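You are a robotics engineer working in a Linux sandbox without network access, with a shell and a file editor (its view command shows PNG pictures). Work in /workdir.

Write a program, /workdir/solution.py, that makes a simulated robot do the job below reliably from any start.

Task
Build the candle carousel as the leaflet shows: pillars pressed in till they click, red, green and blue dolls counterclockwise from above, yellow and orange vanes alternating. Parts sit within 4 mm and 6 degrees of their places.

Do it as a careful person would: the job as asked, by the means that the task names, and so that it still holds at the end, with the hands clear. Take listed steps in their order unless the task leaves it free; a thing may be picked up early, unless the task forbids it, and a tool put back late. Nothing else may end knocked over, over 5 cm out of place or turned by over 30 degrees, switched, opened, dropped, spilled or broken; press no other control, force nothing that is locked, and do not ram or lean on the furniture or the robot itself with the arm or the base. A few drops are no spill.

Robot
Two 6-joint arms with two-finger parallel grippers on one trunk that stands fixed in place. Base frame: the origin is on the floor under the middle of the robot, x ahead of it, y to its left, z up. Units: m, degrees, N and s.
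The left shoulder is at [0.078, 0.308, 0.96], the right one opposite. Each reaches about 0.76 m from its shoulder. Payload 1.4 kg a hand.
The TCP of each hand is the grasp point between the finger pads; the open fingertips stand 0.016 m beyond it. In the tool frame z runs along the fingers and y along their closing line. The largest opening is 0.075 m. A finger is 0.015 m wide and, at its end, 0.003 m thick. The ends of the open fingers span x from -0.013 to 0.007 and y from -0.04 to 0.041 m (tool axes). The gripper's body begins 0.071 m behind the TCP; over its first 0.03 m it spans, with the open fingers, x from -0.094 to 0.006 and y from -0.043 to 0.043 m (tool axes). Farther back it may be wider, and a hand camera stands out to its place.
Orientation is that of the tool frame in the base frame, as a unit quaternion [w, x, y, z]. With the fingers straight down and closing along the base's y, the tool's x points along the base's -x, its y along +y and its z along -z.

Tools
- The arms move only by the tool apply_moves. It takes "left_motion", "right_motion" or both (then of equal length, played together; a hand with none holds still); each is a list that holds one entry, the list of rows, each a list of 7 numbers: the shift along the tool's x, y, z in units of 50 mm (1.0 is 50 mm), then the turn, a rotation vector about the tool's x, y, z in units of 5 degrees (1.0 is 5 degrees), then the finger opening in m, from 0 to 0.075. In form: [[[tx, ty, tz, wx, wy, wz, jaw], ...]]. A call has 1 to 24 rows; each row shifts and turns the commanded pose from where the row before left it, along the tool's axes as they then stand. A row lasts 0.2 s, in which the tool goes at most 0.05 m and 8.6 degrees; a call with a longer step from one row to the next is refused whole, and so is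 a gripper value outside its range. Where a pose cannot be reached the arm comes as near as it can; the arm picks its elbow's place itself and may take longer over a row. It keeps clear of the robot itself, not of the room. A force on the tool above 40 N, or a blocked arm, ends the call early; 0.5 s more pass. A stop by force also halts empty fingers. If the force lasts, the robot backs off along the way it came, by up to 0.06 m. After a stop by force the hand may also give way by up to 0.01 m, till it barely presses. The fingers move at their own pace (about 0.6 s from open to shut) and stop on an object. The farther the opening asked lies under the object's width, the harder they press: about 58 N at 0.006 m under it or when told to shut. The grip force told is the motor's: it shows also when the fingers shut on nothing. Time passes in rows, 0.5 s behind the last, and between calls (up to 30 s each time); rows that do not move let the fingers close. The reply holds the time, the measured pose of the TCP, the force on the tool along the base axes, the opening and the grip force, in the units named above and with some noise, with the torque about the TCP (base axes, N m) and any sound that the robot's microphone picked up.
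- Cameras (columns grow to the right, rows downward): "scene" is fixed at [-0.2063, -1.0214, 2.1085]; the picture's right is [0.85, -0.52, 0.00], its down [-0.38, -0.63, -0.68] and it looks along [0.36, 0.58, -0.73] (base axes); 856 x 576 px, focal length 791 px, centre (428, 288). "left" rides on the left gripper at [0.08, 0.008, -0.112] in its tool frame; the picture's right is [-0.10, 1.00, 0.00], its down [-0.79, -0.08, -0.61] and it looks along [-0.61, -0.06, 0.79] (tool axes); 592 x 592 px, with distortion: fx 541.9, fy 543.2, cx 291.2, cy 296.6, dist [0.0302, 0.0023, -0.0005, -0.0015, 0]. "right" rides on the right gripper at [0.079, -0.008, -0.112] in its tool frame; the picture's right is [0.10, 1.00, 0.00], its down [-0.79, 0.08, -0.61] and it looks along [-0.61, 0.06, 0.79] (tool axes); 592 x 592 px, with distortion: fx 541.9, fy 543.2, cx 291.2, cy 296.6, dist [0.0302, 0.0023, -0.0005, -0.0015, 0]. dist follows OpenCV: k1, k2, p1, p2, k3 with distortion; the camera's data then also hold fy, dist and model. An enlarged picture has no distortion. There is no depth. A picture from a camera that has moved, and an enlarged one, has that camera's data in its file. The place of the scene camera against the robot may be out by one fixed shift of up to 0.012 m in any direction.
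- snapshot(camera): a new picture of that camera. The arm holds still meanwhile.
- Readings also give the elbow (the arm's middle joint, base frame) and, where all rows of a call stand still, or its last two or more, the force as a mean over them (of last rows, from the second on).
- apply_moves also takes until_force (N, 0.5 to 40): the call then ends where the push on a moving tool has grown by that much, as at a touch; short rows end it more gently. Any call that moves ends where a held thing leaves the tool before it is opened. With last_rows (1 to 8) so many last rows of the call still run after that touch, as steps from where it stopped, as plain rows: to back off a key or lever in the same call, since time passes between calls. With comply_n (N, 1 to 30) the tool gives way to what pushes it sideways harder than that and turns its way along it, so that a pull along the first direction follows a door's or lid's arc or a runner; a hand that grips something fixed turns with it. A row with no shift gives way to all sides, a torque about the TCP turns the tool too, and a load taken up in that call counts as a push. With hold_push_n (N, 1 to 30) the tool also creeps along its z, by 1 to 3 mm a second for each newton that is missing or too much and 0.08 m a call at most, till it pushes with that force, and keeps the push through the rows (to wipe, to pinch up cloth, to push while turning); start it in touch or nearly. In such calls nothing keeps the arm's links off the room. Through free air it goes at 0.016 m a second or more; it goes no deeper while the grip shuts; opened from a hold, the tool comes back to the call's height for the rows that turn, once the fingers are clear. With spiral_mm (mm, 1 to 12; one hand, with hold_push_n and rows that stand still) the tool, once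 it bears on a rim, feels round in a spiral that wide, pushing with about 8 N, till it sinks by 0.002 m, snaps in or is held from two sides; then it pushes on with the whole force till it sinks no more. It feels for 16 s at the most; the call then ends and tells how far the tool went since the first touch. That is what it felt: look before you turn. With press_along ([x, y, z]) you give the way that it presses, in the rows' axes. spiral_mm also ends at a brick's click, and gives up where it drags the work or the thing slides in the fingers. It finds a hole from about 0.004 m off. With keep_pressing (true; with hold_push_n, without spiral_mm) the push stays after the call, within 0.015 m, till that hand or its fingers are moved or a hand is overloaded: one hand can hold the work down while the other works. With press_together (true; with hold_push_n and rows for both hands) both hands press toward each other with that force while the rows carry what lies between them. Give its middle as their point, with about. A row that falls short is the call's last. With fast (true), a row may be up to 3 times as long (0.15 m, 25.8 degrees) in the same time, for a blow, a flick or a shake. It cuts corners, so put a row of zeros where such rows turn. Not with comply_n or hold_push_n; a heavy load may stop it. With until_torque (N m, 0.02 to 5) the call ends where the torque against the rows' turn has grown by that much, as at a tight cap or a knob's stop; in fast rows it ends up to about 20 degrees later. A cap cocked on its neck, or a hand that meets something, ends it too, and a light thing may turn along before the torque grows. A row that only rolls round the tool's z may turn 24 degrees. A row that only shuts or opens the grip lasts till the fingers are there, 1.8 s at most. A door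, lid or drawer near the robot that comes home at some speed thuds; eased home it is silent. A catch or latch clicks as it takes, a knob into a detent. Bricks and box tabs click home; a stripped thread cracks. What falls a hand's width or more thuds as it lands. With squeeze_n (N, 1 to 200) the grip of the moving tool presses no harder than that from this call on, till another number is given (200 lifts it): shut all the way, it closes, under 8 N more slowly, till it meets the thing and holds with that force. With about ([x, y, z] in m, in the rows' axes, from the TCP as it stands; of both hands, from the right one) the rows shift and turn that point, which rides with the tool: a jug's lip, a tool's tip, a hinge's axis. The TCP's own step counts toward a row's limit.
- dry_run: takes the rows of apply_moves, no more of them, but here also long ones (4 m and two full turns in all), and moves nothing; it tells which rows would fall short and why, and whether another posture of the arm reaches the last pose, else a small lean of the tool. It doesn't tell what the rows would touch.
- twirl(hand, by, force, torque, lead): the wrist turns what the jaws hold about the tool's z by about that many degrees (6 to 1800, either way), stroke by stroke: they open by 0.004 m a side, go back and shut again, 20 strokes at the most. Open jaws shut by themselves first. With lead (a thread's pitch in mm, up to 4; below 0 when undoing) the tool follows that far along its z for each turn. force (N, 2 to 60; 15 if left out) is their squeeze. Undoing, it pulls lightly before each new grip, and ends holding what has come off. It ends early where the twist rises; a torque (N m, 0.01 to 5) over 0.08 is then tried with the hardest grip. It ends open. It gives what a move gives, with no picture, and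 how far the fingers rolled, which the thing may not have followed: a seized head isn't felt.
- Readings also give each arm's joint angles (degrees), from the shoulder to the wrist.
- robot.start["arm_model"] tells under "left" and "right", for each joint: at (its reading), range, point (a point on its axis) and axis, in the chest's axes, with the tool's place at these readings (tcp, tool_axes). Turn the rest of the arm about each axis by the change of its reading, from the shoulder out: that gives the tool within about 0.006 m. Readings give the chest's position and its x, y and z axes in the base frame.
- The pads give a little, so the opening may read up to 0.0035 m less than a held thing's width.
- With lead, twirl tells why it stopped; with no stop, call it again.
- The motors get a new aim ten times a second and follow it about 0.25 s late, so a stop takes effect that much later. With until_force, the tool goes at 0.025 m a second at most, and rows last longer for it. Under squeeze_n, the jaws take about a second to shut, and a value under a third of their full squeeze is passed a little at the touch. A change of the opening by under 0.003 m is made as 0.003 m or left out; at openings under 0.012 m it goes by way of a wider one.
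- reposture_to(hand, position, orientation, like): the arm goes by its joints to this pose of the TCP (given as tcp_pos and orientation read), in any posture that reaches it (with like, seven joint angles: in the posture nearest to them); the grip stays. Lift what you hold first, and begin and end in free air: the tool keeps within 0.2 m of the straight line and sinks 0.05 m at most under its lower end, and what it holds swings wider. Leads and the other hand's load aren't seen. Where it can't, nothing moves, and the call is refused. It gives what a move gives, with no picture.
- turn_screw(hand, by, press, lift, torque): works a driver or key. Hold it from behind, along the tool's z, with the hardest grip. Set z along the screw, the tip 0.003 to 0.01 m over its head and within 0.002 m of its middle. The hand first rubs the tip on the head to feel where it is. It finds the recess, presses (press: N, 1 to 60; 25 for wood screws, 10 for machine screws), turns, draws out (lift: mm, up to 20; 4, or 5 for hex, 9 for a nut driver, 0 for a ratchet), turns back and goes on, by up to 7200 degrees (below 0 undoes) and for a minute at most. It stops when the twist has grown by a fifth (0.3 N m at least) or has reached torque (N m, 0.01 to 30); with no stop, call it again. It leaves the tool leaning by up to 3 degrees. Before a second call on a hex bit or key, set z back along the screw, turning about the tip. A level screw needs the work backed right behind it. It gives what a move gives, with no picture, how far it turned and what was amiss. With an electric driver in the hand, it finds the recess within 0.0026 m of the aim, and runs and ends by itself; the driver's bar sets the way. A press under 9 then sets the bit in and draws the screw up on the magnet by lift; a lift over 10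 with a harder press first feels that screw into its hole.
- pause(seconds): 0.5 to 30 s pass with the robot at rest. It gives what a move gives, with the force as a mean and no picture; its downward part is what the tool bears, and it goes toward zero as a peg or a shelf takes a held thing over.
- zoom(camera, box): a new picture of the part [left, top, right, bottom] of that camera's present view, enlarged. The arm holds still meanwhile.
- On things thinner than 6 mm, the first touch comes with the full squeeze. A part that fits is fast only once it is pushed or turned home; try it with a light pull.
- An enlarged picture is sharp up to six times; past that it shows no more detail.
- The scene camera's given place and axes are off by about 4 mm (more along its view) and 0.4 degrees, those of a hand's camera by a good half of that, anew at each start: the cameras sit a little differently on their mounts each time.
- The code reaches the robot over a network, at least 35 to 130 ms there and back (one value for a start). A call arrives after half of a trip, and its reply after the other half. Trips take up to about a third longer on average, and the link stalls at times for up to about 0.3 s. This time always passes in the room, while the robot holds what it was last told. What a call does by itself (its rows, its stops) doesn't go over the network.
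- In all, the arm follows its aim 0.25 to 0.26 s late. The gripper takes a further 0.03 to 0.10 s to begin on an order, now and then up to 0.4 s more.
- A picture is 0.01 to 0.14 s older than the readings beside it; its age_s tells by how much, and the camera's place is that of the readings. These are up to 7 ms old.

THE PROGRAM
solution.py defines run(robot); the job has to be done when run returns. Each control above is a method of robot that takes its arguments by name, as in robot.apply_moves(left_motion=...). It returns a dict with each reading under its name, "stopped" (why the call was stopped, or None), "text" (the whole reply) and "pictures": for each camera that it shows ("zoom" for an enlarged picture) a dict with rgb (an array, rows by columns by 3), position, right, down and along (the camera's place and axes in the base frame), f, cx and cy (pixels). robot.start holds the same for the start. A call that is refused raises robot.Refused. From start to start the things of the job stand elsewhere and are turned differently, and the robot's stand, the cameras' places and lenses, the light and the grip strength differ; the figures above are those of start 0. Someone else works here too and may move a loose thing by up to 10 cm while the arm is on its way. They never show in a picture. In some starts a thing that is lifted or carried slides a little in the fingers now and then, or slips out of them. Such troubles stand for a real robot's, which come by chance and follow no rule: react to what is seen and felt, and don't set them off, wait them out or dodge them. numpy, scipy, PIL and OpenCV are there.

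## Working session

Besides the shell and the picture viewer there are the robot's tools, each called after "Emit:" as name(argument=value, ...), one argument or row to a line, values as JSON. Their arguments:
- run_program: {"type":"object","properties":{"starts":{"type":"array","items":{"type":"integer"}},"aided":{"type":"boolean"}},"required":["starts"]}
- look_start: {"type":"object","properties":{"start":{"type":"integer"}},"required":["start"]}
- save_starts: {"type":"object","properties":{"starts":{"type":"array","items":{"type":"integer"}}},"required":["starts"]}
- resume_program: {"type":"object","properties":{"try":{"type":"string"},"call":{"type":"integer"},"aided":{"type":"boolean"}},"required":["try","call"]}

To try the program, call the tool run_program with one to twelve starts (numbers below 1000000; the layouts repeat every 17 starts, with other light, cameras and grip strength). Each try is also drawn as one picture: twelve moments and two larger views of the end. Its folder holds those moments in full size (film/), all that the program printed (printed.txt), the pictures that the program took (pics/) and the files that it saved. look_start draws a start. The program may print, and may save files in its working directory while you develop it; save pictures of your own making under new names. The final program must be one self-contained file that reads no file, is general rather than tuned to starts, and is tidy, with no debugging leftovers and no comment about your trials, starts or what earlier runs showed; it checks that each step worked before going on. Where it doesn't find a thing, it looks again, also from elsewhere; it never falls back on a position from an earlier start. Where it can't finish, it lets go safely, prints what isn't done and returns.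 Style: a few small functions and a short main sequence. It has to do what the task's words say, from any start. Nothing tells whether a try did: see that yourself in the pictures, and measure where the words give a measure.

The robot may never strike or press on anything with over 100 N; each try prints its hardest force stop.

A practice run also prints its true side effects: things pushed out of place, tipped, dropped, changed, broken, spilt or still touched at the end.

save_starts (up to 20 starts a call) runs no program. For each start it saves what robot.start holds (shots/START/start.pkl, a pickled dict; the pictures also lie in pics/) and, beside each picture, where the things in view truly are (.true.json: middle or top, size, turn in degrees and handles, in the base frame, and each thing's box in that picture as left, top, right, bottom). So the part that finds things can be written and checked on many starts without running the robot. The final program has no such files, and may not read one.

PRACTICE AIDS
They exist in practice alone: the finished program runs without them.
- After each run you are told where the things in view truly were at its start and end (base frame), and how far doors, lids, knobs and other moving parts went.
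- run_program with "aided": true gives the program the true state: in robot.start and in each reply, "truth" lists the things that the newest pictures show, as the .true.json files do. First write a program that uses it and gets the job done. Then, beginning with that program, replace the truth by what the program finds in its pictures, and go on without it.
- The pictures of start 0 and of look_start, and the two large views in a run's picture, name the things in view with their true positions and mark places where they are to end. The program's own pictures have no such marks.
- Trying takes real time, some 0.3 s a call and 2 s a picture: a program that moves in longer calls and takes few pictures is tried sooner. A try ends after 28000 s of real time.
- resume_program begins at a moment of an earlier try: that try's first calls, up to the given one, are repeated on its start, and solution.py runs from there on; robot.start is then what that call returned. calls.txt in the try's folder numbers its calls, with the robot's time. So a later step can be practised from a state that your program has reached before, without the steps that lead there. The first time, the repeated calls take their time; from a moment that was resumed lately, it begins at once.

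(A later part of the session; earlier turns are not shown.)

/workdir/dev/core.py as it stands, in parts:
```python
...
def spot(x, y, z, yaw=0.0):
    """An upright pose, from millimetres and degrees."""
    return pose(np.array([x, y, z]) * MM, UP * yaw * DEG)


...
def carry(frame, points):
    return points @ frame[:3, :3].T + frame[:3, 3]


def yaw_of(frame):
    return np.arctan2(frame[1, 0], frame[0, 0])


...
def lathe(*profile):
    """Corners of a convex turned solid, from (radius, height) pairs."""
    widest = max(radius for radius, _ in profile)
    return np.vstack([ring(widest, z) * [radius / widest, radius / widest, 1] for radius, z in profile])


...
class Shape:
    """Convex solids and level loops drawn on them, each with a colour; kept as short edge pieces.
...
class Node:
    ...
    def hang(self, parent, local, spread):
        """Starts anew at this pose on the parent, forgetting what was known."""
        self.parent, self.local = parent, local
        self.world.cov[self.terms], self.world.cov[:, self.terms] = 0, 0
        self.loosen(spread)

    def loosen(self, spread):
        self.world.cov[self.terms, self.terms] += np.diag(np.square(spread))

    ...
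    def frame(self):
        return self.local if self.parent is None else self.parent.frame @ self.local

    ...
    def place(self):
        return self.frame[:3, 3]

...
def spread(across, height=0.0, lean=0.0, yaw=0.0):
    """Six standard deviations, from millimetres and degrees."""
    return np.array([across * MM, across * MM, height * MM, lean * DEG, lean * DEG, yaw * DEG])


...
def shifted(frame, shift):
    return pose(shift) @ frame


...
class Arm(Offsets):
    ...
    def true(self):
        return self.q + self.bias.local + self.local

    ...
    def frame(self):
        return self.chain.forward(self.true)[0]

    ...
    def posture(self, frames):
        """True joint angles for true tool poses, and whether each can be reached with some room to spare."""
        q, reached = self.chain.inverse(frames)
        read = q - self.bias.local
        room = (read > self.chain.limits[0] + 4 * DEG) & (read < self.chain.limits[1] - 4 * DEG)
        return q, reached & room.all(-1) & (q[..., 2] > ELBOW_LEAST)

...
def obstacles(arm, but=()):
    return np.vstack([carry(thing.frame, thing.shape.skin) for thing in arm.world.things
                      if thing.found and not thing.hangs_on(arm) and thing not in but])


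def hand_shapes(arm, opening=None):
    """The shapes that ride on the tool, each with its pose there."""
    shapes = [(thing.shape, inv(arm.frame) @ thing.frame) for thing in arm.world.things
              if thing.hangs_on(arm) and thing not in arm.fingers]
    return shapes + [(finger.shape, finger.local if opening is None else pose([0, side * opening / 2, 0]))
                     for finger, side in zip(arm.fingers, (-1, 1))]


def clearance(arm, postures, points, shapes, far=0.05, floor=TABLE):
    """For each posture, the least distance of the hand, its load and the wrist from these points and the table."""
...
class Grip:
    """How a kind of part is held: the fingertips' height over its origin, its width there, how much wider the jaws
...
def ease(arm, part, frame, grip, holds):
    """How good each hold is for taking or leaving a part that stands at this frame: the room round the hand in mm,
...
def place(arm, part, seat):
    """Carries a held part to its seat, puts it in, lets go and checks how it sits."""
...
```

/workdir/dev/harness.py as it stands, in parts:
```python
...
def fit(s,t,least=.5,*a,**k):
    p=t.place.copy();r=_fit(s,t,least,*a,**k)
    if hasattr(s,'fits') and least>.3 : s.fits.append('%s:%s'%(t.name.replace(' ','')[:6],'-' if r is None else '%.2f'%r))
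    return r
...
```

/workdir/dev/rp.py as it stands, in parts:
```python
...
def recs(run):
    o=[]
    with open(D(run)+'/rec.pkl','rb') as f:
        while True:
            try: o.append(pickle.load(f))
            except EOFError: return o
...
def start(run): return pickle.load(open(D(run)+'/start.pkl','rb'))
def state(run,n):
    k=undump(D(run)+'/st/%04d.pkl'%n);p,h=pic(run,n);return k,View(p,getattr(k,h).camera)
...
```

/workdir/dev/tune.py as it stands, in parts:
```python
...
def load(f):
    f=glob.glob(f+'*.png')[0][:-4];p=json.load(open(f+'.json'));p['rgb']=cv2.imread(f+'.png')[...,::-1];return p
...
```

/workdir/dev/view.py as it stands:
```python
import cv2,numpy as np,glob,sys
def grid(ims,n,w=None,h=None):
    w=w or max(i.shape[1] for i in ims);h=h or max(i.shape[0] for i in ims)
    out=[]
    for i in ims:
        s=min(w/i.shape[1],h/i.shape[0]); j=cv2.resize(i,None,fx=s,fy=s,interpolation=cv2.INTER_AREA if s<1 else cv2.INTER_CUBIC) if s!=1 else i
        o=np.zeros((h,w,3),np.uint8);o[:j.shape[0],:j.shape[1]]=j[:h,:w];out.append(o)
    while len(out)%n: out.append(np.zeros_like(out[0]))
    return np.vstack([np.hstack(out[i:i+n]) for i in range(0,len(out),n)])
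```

View /tmp/v/a.png

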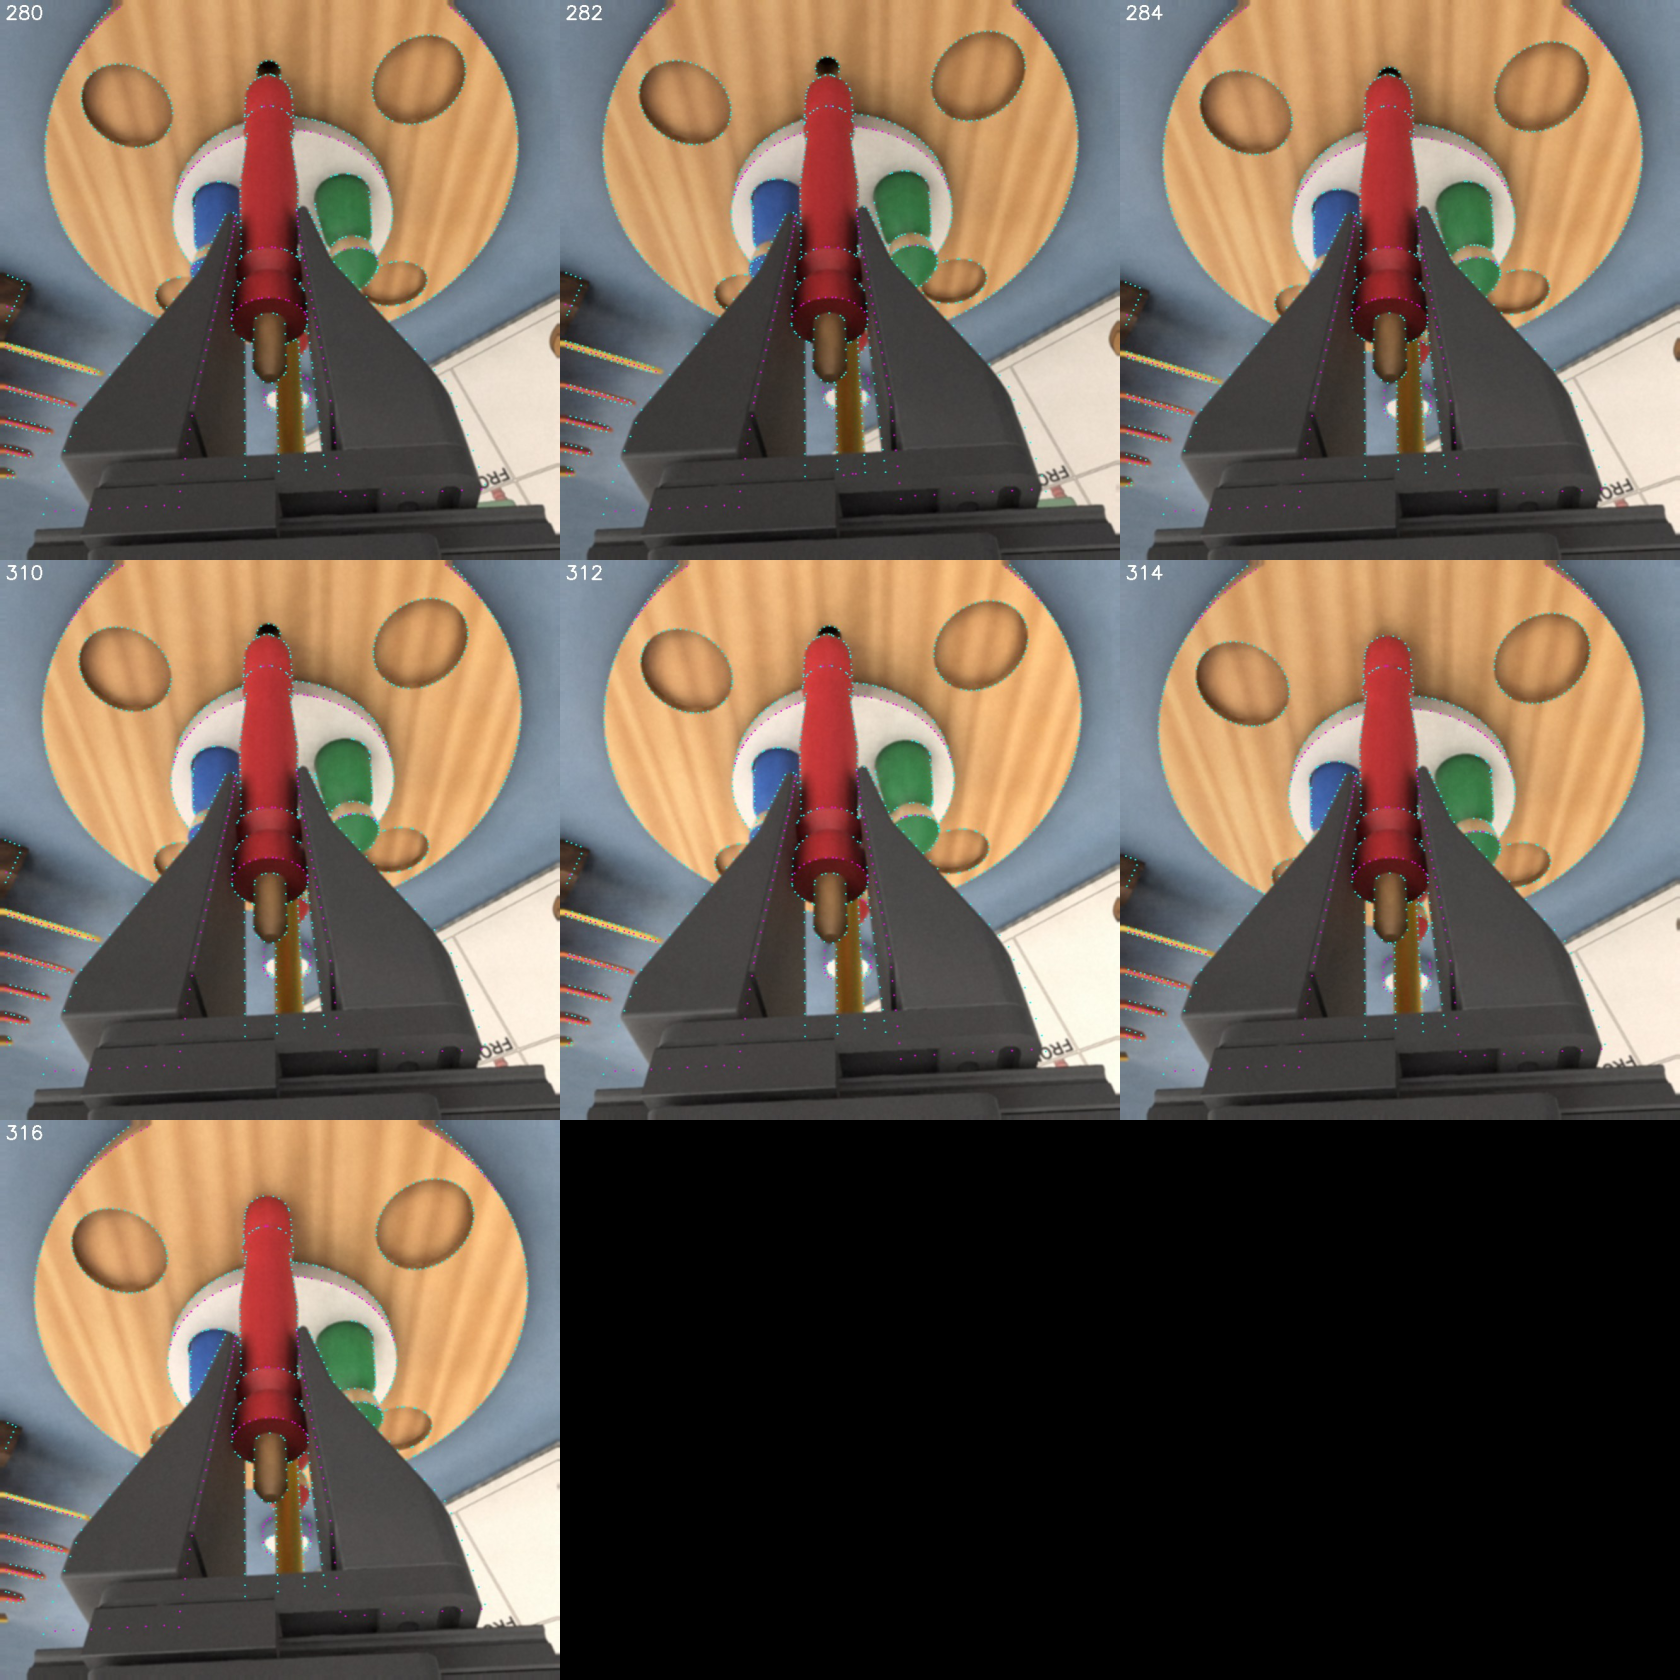

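```bash
cd /workdir; python3 - <<'E'
import json,glob
seen=set()
for f in sorted(glob.glob('shots/0/pics/*.true.json')):
    t=json.load(open(f)); t=t['things'] if isinstance(t,dict) else t
    for x in t:
        if x['name'] in seen: continue
        seen.add(x['name']); print({k:v for k,v in x.items() if k not in('box',)})
E
sed -n 1,79p dev/tune.py
```

```text
{'name': 'carousel base', 'centre': [0.562, 0.048, 0.75], 'size': [0.233, 0.233, 0.02], 'yaw': -90.0, 'tilt': 0, 'foot_top_z': [0.74, 0.76]}
{'name': 'doll turntable', 'centre': [0.415, 0.415, 0.834], 'size': [0.108, 0.108, 0.173], 'yaw': -104.0, 'tilt': 0, 'foot_top_z': [0.747, 0.92], 'handles': [[0.415, 0.415, 0.861]]}
{'name': 'green carousel doll', 'centre': [0.533, 0.33, 0.773], 'size': [0.026, 0.026, 0.066], 'yaw': -68.0, 'tilt': 0, 'foot_top_z': [0.74, 0.806]}
{'name': 'carousel bridge', 'centre': [0.639, 0.271, 0.747], 'size': [0.18, 0.026, 0.015], 'yaw': -74.0, 'tilt': 0, 'foot_top_z': [0.74, 0.755]}
{'name': 'rotor hub', 'centre': [0.571, 0.438, 0.762], 'size': [0.075, 0.075, 0.044], 'yaw': -102.0, 'tilt': 0, 'foot_top_z': [0.74, 0.784], 'handles': [[0.571, 0.438, 0.77]]}
{'name': 'yellow vane', 'centre': [0.424, -0.166, 0.766], 'size': [0.096, 0.038, 0.039], 'yaw': 6.0, 'tilt': 2, 'foot_top_z': [0.745, 0.787]}
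{'name': 'orange vane', 'centre': [0.429, -0.216, 0.766], 'size': [0.096, 0.038, 0.039], 'yaw': 6.0, 'tilt': 2, 'foot_top_z': [0.745, 0.787]}
{'name': 'tea light', 'centre': [0.641, -0.133, 0.748], 'size': [0.038, 0.038, 0.016], 'yaw': -90.0, 'tilt': 0, 'foot_top_z': [0.74, 0.756]}
{'name': 'turned pillar', 'centre': [0.392, 0.323, 0.82], 'size': [0.018, 0.018, 0.144], 'yaw': -104.0, 'tilt': 0, 'foot_top_z': [0.748, 0.892]}
import core,glob,json,pickle,kin
from core import *
from view import grid
from scipy.spatial import cKDTree
from scipy.optimize import least_squares
np.set_printoptions(precision=2,suppress=True,linewidth=200)
def load(f):
    f=glob.glob(f+'*.png')[0][:-4];p=json.load(open(f+'.json'));p['rgb']=cv2.imread(f+'.png')[...,::-1];return p
def camT(p):
    U,_,V=np.linalg.svd(np.c_[p['right'],p['down'],p['along']]);return kin.frame(U@V,p['position'])
def draw(v,things,s=2,crop=True,im=None):
    im=cv2.resize((v.rgb[...,::-1].astype(np.float32)*255).astype(np.uint8),None,fx=s,fy=s,interpolation=cv2.INTER_CUBIC);U=[]
    for t in things:
        X,n,c,w=v.outline(t);u=(v.project(X)+.5)*s-.5;U.append(u)
        for a,b in zip(u,w): cv2.circle(im,(int(a[0]*8),int(a[1]*8)),6,(255,255,0) if b==1 else (255,0,255),-1,cv2.LINE_AA,3)
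    U=np.vstack(U)
    if crop and len(U):
        a=np.maximum(U.min(0)-25,0).astype(int);b=(U.max(0)+25).astype(int);im=im[a[1]:b[1],a[0]:b[0]]
    return im
st13=pickle.load(open('../shots/13/start.pkl','rb'))
DQ={'left':np.radians([-1.3,1,-1.9,3,-1.8,-1.35]),'right':np.radians([-.45,-.75,.8,1.08,.2,.75])}
def hand13(run,i,h):
    p=load(f'../runs/{run}_start13/pics/{i:03d}');ch=kin.Chain(st13,h);M=inv(kin.pose(st13,h))@camT(st13['pictures'][h])
    q,ok=ch.ik(camT(p)@inv(M),np.radians([0,40,80,20,90,0]),100);return p,ch.fk(q+DQ[h])@M
def setup(p,C,shape,T,sp):
    w=World();cam=Node(w,None,C);t=Thing(w,'t',shape,None,T,sp);t.found=True;t.T0=T;t.anchor=0;v=View(p,cam);s=v.fit(t,0);return v,t,s
def tune(fn,x0,items,sig=2.,rounds=3,out='/tmp/v/a.png',n=3,w=520):
    """items: (view,thing,pose sigma)"""
    x=np.array(x0,float);x0=x.copy()
    for rd in range(rounds):
        E=[]
        for v,t,_ in items:
            t.shape=fn(x);X,nr,c,wt=v.outline(t);u=v.project(X);o,s=v.snap(u,nr,c,[5,3,2,2,2][rd]);k=s>2.5;E.append(((u+nr*o[:,None])[k],wt[k]*s[k]**2/(s[k]**2+16),nr[k]))
        L=[t.local for _,t,_ in items];m=len(x);off=[np.r_[(inv(t.T0)@t.local)[:3,3]*1e3,rotvec((inv(t.T0)@t.local)[:3,:3])*100]*t.anchor for _,t,_ in items]
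        def res(z,only=None,sh=None):
            sh=sh or fn(z[:m]);R=[]
            for i,((v,t,ps),(e,wt,n0)) in enumerate(zip(items,E)):
                if only is not None and only!=i: R.append(base[i]);continue
                d=z[m+6*i:m+6*i+6];F=L[i]@pose(d[:3]*MM,d[3:]*.01);te=inv(v.camera.frame)@F;si=inv(te)[:3,3]-sh.points
                a,b=(si*sh.first).sum(1)>0,(si*sh.second).sum(1)>0;k=np.where(sh.drawn,a,(a!=b)|(sh.sharp&a&b))
                u=v.project(sh.points[k],te);tg=unit(v.project(sh.points[k]+sh.steps[k],te)-u);nn=tg[:,::-1]*[1,-1]
                _,j=cKDTree(np.c_[u,8*nn[:,0]**2,11*nn[:,0]*nn[:,1]]).query(np.c_[e,8*n0[:,0]**2,11*n0[:,0]*n0[:,1]])
                R.append(np.r_[((e-u[j])*nn[j]).sum(1)*np.sign((nn[j]*n0).sum(1))*wt,(d+off[i])/np.array(ps)*.3])
            return R
        z=np.r_[x,np.zeros(6*len(items))]
        for it in range(4):
            sh=fn(z[:m]);base=res(z,sh=sh);r=np.concatenate(base);Jm=[]
            for k in range(len(z)):
                z2=z.copy();z2[k]+=.02;Jm.append(np.clip((np.concatenate(res(z2) if k<m else res(z2,(k-m)//6,sh))-r)/.02,-15,15))
            Jm=np.array(Jm).T;W=np.concatenate([np.r_[1/(1+(b[:-6]/.5)**2),np.ones(6)] for b in base]);Pn=np.r_[np.ones(m)*(.5/np.array(sig))**2,np.full(6*len(items),1e-3)]
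            z-=np.linalg.solve(Jm.T*W@Jm+np.diag(Pn+.02),Jm.T*W@r+Pn*np.r_[z[:m]-x0,z[m:]])
        x=z[:m]
        for i,(v,t,_) in enumerate(items): d=z[m+6*i:m+6*i+6];t.local=L[i]@pose(d[:3]*MM,d[3:]*.01)
    print('x',x.round(2).tolist(),'\nsd',np.sqrt(np.diag(np.linalg.inv(Jm.T*W@Jm+np.diag(Pn)))[:m])*.5,'\nres',np.array([np.median(abs(b)) for b in base]))
    for v,t,_ in items: t.shape=fn(x)
    cv2.imwrite(out,grid([draw(v,[t],3) for v,t,_ in items],n,w,w));return x
def truth(s):
    return json.load(open(f'../shots/{s%17}/pics/000_scene.true.json'))['things']
def zooms():
    for f in sorted(glob.glob('../runs/009_*/pics/*zoom.png')+glob.glob('../runs/003_*/pics/*zoom.png')+glob.glob('../runs/005_*/pics/*zoom.png')):
        p=load(f[:-4])
        if p['rgb'].shape[1]>600: yield int(f.split('start')[1].split('/')[0]),p
def sceneitems(name,shape,z,yawsd,least=.6,off=(0,0),maxn=10,dyaw=0):
    out=[]
    for s,p in zooms():
        for t in truth(s):
            if name in t['name']:
                T=spot(t['centre'][0]*1e3,t['centre'][1]*1e3,z,t['yaw']+dyaw)@spot(*off,0);C=camT(p);c=carry(inv(C),T[:3,3]);u=c[:2]/c[2]*p['f']+[p['cx'],p['cy']]
                if not(30<u[0]<826 and 30<u[1]<546): continue
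                v,th,sh=setup(p,C,shape,T,spread(10,.5,.3,yawsd))
                if sh and sh>least: out.append((sh*p['f']**.2,v,th))
    out.sort(key=lambda a:-a[0]);print(name,len(out),np.array([a[0]/a[1].focal**.2 for a in out]))
    return [(v,t,[2,2,2,.3,.3,3]) for _,v,t in out[:maxn]]
def handitems(shape,T,sp,L,ps=[9]*3+[3]*3):
    out=[]
    for run,i,h in L:
        p,C=hand13(run,i,h);v,t,s=setup(p,C,shape,T,sp);print('  ',run,i,s and round(s,2),t.place*1000)
        if s: out.append((v,t,ps))
    return out
```

```bash
cd /workdir/dev; cat plan1.py; cat > plan2.py <<'E'
from rp import *
def layout(s):
    class R: start=pickle.load(open(f'../shots/{s}/start.pkl','rb'))
    k=Kit(R);T=json.load(open(f'../shots/{s}/pics/000_scene.true.json'))['things']
    g=lambda n:[t for t in T if n in t['name']]
    P=lambda t,z=740:spot(t['centre'][0]*1e3,t['centre'][1]*1e3,z,t['yaw'])
    k.base.local=spot(485,40,740,133);k.base.found=True
    for n,t in(('bridge',k.bridge),('hub',k.hub)):
        if g(n): t.local=P(g(n)[0]);t.found=True
    if g('turntable'): k.holder.local=P(g('turntable')[0]);k.holder.found=True
    k.turntable.hang(k.base,spot(0,0,20),np.zeros(6));k.turntable.found=True
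    for p,s in zip(k.pillars,(-1,1)): p.hang(k.base,spot(74*s,0,20),np.zeros(6));p.found=True
    k.right.parts_=0
    return k,T
if __name__=='__main__':
  for s in range(17):
    k,T=layout(s);a=k.left;G=GRIPS['bridge'];seat=spot(485,40,740+135.5,133)
    L=ease(a,k.bridge,seat,G,G.holds).max(0);o=[]
    for m in (0,15,30,45):
        g=Grip(3,26,49,43,40,[spot(0,0,0,y+d) for y in(0,180) for d in {-m,m}]);t=ease(a,k.bridge,k.bridge.frame,g,g.holds).max(0);o.append('%4.1f/%4.1f'%(np.minimum(t,L).max(),t.max()))
    need=0
    while need<200 and np.minimum(ease(a,k.bridge,shifted(k.bridge.frame,[-need*MM,0,0]),G,G.holds).max(0),L).max()<2: need+=10
    print(s,(k.bridge.place[:2]*1e3).round(),round(yaw_of(k.bridge.frame)/DEG),'hub',(k.hub.place[:2]*1e3).round(),*o,'need',need)
  print(L,np.degrees(a.chain.limits))
E
python3 plan2.py
```

```text
from plan0 import *
for x in(.48,.51):
  k=scene(x,3,.04);print(x)
  def rot(r): k.base.local=spot(x*1e3,40,740,r)
  for p in(45,135):
    o=[]
    for d in range(75,331,15):
        rot(d-p);e=ease(k.right,k.lights[0],k.base.frame@spot(0,0,0,p)@spot(90,0,15));o.append('%d:%.0f'%(d,e[:,3:].max()))
    print(' pocket',p,*o)
  H=GRIPS['base'].holds
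  for a in k.arms:
    for i in range(4):
        p=45+90*(i//2)+(90 if i%2 else -90);o=[]
        for d in range(45,346,15):
            rot(d-p);e=ease(a,k.base,k.base.frame,H[i]);o.append('%d:%.0f'%(d,e[1:4].max()) if e.max()>0 else '')
        print(' pinch',a.side,p%180,'+' if i%2 else '-',' '.join(o).strip())
  for a in k.arms:
    o=[]
    for r in range(-90,90,15):
        rot(r);o.append('%d:%.0f'%(r,ease(a,k.bridge,k.base.frame@spot(0,0,135.5)).max()))
    print(' bridge',a.side,*o)
  k=scene(x,2,.04);o=[]
  for d in range(0,360,20):
    rot(d);o.append('%d:%.0f'%(d,ease(k.left,k.pillars[0],k.base.frame@spot(74,0,20)).max()))
  print(' pillar',*o)
0 [639. 271.] -74 hub [571. 438.] -1.0/-1.0  6.9/ 6.9  9.0/ 9.0 10.1/10.1 need 20
1 [570. 286.] -84 hub [545. 449.]  7.8/ 7.9  8.8/ 8.8  9.8/ 9.8 10.6/10.6 need 0
2 [646. 302.] -87 hub [549. 426.] -1.0/-1.0 -1.0/-1.0  5.9/ 5.9  8.6/ 8.6 need 60
3 [656. 288.] -93 hub [568. 456.] -1.0/-1.0 -1.0/-1.0  6.3/ 6.3  8.3/ 8.3 need 80
4 [624. 295.] -62 hub [568. 450.]  7.1/ 7.1  8.9/ 8.9 10.1/10.1 10.8/10.8 need 0
5 [587. 274.] -84 hub [0. 0.]  6.6/ 6.6  8.2/ 8.2  9.5/ 9.5 10.4/10.4 need 0
6 [568. 264.] -90 hub [672. 453.]  7.6/ 7.8  8.6/ 8.6  9.6/ 9.6 10.5/10.5 need 0
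7 [588. 256.] -94 hub [666. 336.] -1.0/-1.0  7.2/ 7.2  8.8/ 8.8  9.9/ 9.9 need 10
8 [661. 302.] -122 hub [635. 450.]  6.2/ 6.2  8.3/ 8.3  9.6/ 9.6 10.3/10.3 need 0
9 [584. 264.] -90 hub [654. 466.]  6.5/ 6.6  7.8/ 7.8  9.2/ 9.2 10.2/10.2 need 0
10 [589. 301.] -81 hub [651. 452.]  6.5/ 6.5  8.1/ 8.1  9.5/ 9.5 10.4/10.4 need 0
11 [584. 285.] -94 hub [679. 436.]  6.4/ 6.6  7.7/ 7.7  9.1/ 9.1 10.1/10.1 need 0
12 [638. 273.] -94 hub [594. 459.] -1.0/-1.0 -1.0/-1.0  6.9/ 6.9  8.8/ 8.8 need 60
13 [615. 285.] -57 hub [574. 489.]  8.2/ 8.2  9.6/ 9.6 10.6/10.6 11.0/11.1 need 0
14 [640. 302.] -99 hub [577. 477.] -1.0/-1.0  5.5/ 5.5  8.0/ 8.0  9.4/ 9.4 need 50
15 [618. 279.] -93 hub [614. 436.] -1.0/-1.0 -1.0/-1.0  7.7/ 7.7  9.3/ 9.3 need 40
16 [693. 291.] -98 hub [581. 427.] -1.0/-1.0 -1.0/-1.0 -1.0/-1.0  7.9/ 7.9 need 110
[-1.  -1.  10.5 11.2 11.2 11.  10.7 10.5 10.2  9.9  9.6  9.3] [[-148.  -88.    2.  -88.    2. -118.]
 [ 173.  118.  175.   88.  178.  118.]]
```

```bash
cd /workdir/dev; cat > plan3.py <<'E'
from plan2 import *
k,T=layout(0);G=GRIPS['vane'];Z=np.zeros(6)
k.bridge.hang(k.base,spot(0,0,135.5),Z);k.hub.hang(k.turntable,spot(0,0,143),Z)
for bx,by in((485,40),(485,0),(520,0)):
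  k.base.local=spot(bx,by,740,133);print(bx,by)
  for nb in(0,5):
    for i,v in enumerate(k.vanes): v.hang(k.hub,spot(0,0,0,60*i)@spot(26,0,16.4),Z);v.found=i<=nb
    for a in k.arms:
        o=[]
        for b in range(-110,111,10):
            k.hub.local=spot(0,0,143,b-133);v=k.vanes[0];e=ease(a,v,v.frame,G,G.holds)[0]
            if e.max()>0: o.append('%d:%.1f(%d-%d)'%(b,e.max(),*np.degrees(TILTS[e>0][[0,-1]])))
        print(' ',nb,a.side,*o)
for s in range(17):
    k,T=layout(s);V=[t for t in T if 'vane' in t['name']];o=[]
    V.sort(key=lambda t:-t['centre'][1])
    for v,t in zip(k.vanes,V): v.hang(None,spot(t['centre'][0]*1e3,t['centre'][1]*1e3,763.1,t['yaw'])@spot(-39.5,0,0),Z);v.found=True
    for v in k.vanes[:len(V)]:
        e=ease(k.right,v,v.frame,G,G.holds)[0];o.append('%.0f(%d-%d)'%(e.max(),*np.degrees(TILTS[e>0][[0,-1]])) if e.max()>0 else 'X')
    print(s,V[0]['yaw'],*o)
E
python3 plan3.py
```

```text
485 40
  0 left -100:4.1(40-52) -90:5.6(32-52) -80:6.5(28-52) -70:7.2(24-52) -60:7.7(24-52) -50:8.1(24-52) -40:8.3(24-52) -30:8.4(24-52) -20:8.3(24-52) -10:8.0(24-52) 0:7.6(24-52) 10:7.0(28-52) 20:6.3(28-52) 30:5.4(32-52) 40:3.2(48-52)
  0 right -20:3.3(48-52) -10:4.3(40-52) 0:5.0(36-52) 10:5.6(36-52) 20:6.0(36-52) 30:6.3(32-52) 40:6.3(32-52) 50:6.2(36-52) 60:5.9(36-52) 70:5.5(36-52) 80:4.9(40-52) 90:3.8(44-52) 100:3.0(48-52)
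  5 left -70:1.6(24-24) -60:1.7(24-24) -50:1.8(24-24) -40:1.8(24-24) -30:1.8(24-24) -20:1.8(24-24) -10:1.7(24-24) 0:1.6(24-24)
  5 right
485 0
  0 left -100:3.4(44-52) -90:4.7(36-52) -80:5.7(32-52) -70:6.4(32-52) -60:7.0(28-52) -50:7.3(28-52) -40:7.5(28-52) -30:7.5(28-52) -20:7.3(28-52) -10:6.9(28-52) 0:6.4(32-52) 10:5.7(32-52) 20:4.6(36-52) 30:3.3(44-52)
  0 right -30:3.3(44-52) -20:4.6(36-52) -10:5.6(32-52) 0:6.4(32-52) 10:6.9(28-52) 20:7.3(28-52) 30:7.5(28-52) 40:7.5(28-52) 50:7.3(28-52) 60:7.0(28-52) 70:6.4(32-52) 80:5.7(32-52) 90:4.7(36-52) 100:3.4(44-52)
  5 left
  5 right
520 0
  0 left -90:3.3(48-52) -80:4.2(40-52) -70:5.0(40-52) -60:5.5(36-52) -50:5.9(36-52) -40:6.1(36-52) -30:6.1(36-52) -20:6.0(36-52) -10:5.7(36-52) 0:5.2(36-52) 10:4.5(40-52) 20:3.6(44-52) 30:2.2(52-52)
  0 right -30:2.2(52-52) -20:3.6(44-52) -10:4.5(40-52) 0:5.2(36-52) 10:5.7(36-52) 20:6.0(36-52) 30:6.1(36-52) 40:6.1(36-52) 50:5.9(36-52) 60:5.5(36-52) 70:5.0(40-52) 80:4.2(40-52) 90:3.3(48-52)
  5 left
  5 right
0 6.0 12(8-52) 12(8-52) 12(8-52) 12(8-52) 12(8-52) 12(8-52)
1 3.0 12(8-52) 12(8-52) 12(8-52) 12(8-52) 12(8-52) 12(8-52)
2 -5.0 11(8-52) 12(8-52) 12(8-52) 12(8-52) 12(8-48) 12(8-52)
3 -2.0 12(8-52) 12(8-52) 12(8-52) 12(8-52) 12(8-52) 12(8-52)
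4 -2.0 12(8-52) 12(8-52) 12(8-52) 12(8-48) 12(8-48) 12(8-52)
5 6.0 12(8-52) 12(8-52) 12(8-52) 12(8-52) 12(8-52) 12(8-52)
6 4.0 12(8-52) 12(8-52) 12(8-52) 12(8-52) 12(8-52) 12(8-52)
7 -1.0 12(8-52) 12(8-52) 12(8-52) 12(8-48) 12(8-52) 12(8-52)
8 -3.0 12(8-52) 12(8-52) 12(8-52) 12(8-52) 12(8-52) 12(8-52)
9 -3.0 11(8-52) 12(8-52) 12(8-52) 12(8-52) 12(8-52) 12(8-52)
10 0.0 12(8-52) 12(8-52) 12(8-52) 12(8-52) 12(8-52) 12(8-52)
11 1.0 12(8-52) 12(8-52) 12(8-52) 12(8-52) 12(8-52) 12(8-52)
12 -3.0 12(8-52) 12(8-52) 12(8-52) 12(8-52) 12(8-52) 12(8-52)
13 7.0 12(8-52) 12(8-52) 12(8-52) 12(8-52) 12(8-52) 12(8-52)
14 -2.0 11(8-52) 12(8-52) 12(8-52) 12(8-52) 12(8-52) 12(8-52)
15 2.0 12(8-52) 12(8-52) 12(8-52) 12(8-52) 12(8-52) 12(8-52)
16 -5.0 11(8-52) 12(8-52) 12(8-52) 12(8-52) 12(8-48) 12(8-52)
```

```bash
cd /workdir/dev; cat > plan4.py <<'E'
from plan2 import *
k,T=layout(0);Z=np.zeros(6)
k.bridge.hang(k.base,spot(0,0,135.5),Z);k.hub.hang(k.turntable,spot(0,0,143),Z)
for i,v in enumerate(k.vanes): v.hang(k.hub,spot(0,0,0,60*i)@spot(26,0,16.4),Z);v.found=True
k.hub.local=spot(0,0,143,50-133);v=k.vanes[0];a=k.right
for x in(2,3.5,5):
  for tips in(6.5,8):
    for play in(5,7):
        G=Grip(tips,12.9,play,15,25,[spot(x,0,0)]);q,ok=a.posture(v.frame@G.holds[0])
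        sh=[s for s in hand_shapes(a,G.opening)];P=obstacles(a,[v]+a.other.parts);P=P[P[:,2]>v.place[2]+.003]
        own=carry(v.frame,v.shape.skin[v.shape.skin[:,0]>.009])
        print(x,tips,play,(clearance(a,q[7:10],P,sh)*1e3),'closed: blade',clearance(a,q[7:10],own,hand_shapes(a,.0125))*1e3,'rest',clearance(a,q[7:10],P,hand_shapes(a,.0125))*1e3)
E
python3 plan4.py
cat > t7.py <<'E'
from rp import *
def pil(s,l=1):
    P=[(lathe((3, -13), (4.5, -11.5), (4.5, 0)), "wood"),
                (lathe((9.1, 0), (9.1, 16.2), (6.7, 19.7)), "red"), (lathe((6.7, 19.7), (9.2, 24.7), (7.7, 27.1)), "red"),
                (lathe((7.7, 27.1), (9.05, 60), (7.45, 96.5)), "red"), (lathe((7.45, 96.5), (9.1, 98.5), (6.8, 103.3)), "red"),
                (lathe((6.8, 103.3), (9.1, 107.8), (9.1, 115.5)), "red"), (lathe((3.7, 115.5), (3.7, 129), (2, 131)), "wood")]
    return Shape([(p*[s,s,l],c) for p,c in P])
for run,ns in(('018_start1',(284,296,308,316)),('018_start5',[r[0] for r in recs('018_start5') if r[1]=='snapshot'][-1:])):
  for n in ns:
    o=[]
    for s,l in((1,1),(1.01,1),(1.02,1),(1.01,1.01)):
        k,v=state(run,n);p=k.left.held;p.shape=pil(s,l)
        for _ in range(3): p.loosen(p.drift*5);k.base.loosen(spread(2,2,1,1));v.fit(k.base,0);sh=v.fit(p,0)
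        m=inv(k.base.frame@spot(-74,0,20))@p.frame;o.append('%s lean %s %.2f |'%(m[:3,3]*1e3,m[:2,2]/DEG,sh))
    print(n,*o)
E
python3 t7.py
```

```text
2 6.5 5 [2.1 1.5 0.8] closed: blade [1.6 1.7 1.6] rest [3.1 3.  2.6]
2 6.5 7 [2.  1.5 0.8] closed: blade [1.6 1.7 1.6] rest [3.1 3.  2.6]
2 8 5 [3.  2.5 1.9] closed: blade [1.9 1.8 1.9] rest [3.3 3.2 3.1]
2 8 7 [2.2 2.1 1.9] closed: blade [1.9 1.8 1.9] rest [3.3 3.2 3.1]
3.5 6.5 5 [2.8 2.6 1.9] closed: blade [0.3 0.3 0.3] rest [3.3 2.8 2.7]
3.5 6.5 7 [2.2 1.7 1.6] closed: blade [0.3 0.3 0.3] rest [3.3 2.8 2.7]
3.5 8 5 [3.1 2.9 2.8] closed: blade [0.5 0.8 1.1] rest [4.2 3.6 3. ]
3.5 8 7 [3.1 2.5 1.9] closed: blade [0.5 0.8 1.1] rest [4.2 3.6 3. ]
5 6.5 5 [3.4 2.7 2.4] closed: blade [0.3 0.3 0.3] rest [4.5 3.8 3. ]
5 6.5 7 [3.4 2.7 2. ] closed: blade [0.3 0.3 0.3] rest [4.5 3.8 3. ]
5 8 5 [4.3 3.7 3. ] closed: blade [0.3 0.3 0.3] rest [5.4 4.8 4. ]
5 8 7 [4.3 3.7 3. ] closed: blade [0.3 0.3 0.3] rest [5.4 4.8 4. ]
284 [ 0.7 -0.5 15.1] lean [-0.1 -0. ] 0.65 | [ 1.  -0.6 14.5] lean [ 0.2 -0. ] 0.66 | [ 1.5 -0.6 13.7] lean [ 0.3 -0.1] 0.67 | [ 1.7 -0.6 13.3] lean [-0.2 -0. ] 0.64 |
296 [ 0.9  0.3 15.2] lean [ 0.2 -0. ] 0.64 | [ 1.3  0.2 14.5] lean [ 0.5 -0. ] 0.66 | [ 1.8  0.2 13.7] lean [ 0.7 -0.1] 0.66 | [ 2.   0.2 13.2] lean [ 0.2 -0. ] 0.64 |
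308 [ 1.  -0.7 15.1] lean [0.3 0.3] 0.65 | [ 1.3 -0.7 14.4] lean [0.5 0.2] 0.66 | [ 1.9 -0.7 13.7] lean [0.6 0.2] 0.67 | [ 2.1 -0.7 13.2] lean [0.2 0.3] 0.66 |
316 [-1.  -0.   3.4] lean [-0.1 -0. ] 0.66 | [-0.5 -0.   2.6] lean [ 0.2 -0.1] 0.67 | [-0.2 -0.1  1.9] lean [ 0.4 -0.1] 0.68 | [-0.  -0.1  1.4] lean [-0. -0.] 0.66 |
256 [-0.8 -0.1  2.7] lean [ 0.2 -0.1] 0.66 | [-0.4 -0.1  2. ] lean [ 0.4 -0.2] 0.68 | [ 0.1 -0.1  1.3] lean [ 0.7 -0.2] 0.68 | [ 0.2 -0.2  0.8] lean [ 0.1 -0.1] 0.67 |
```

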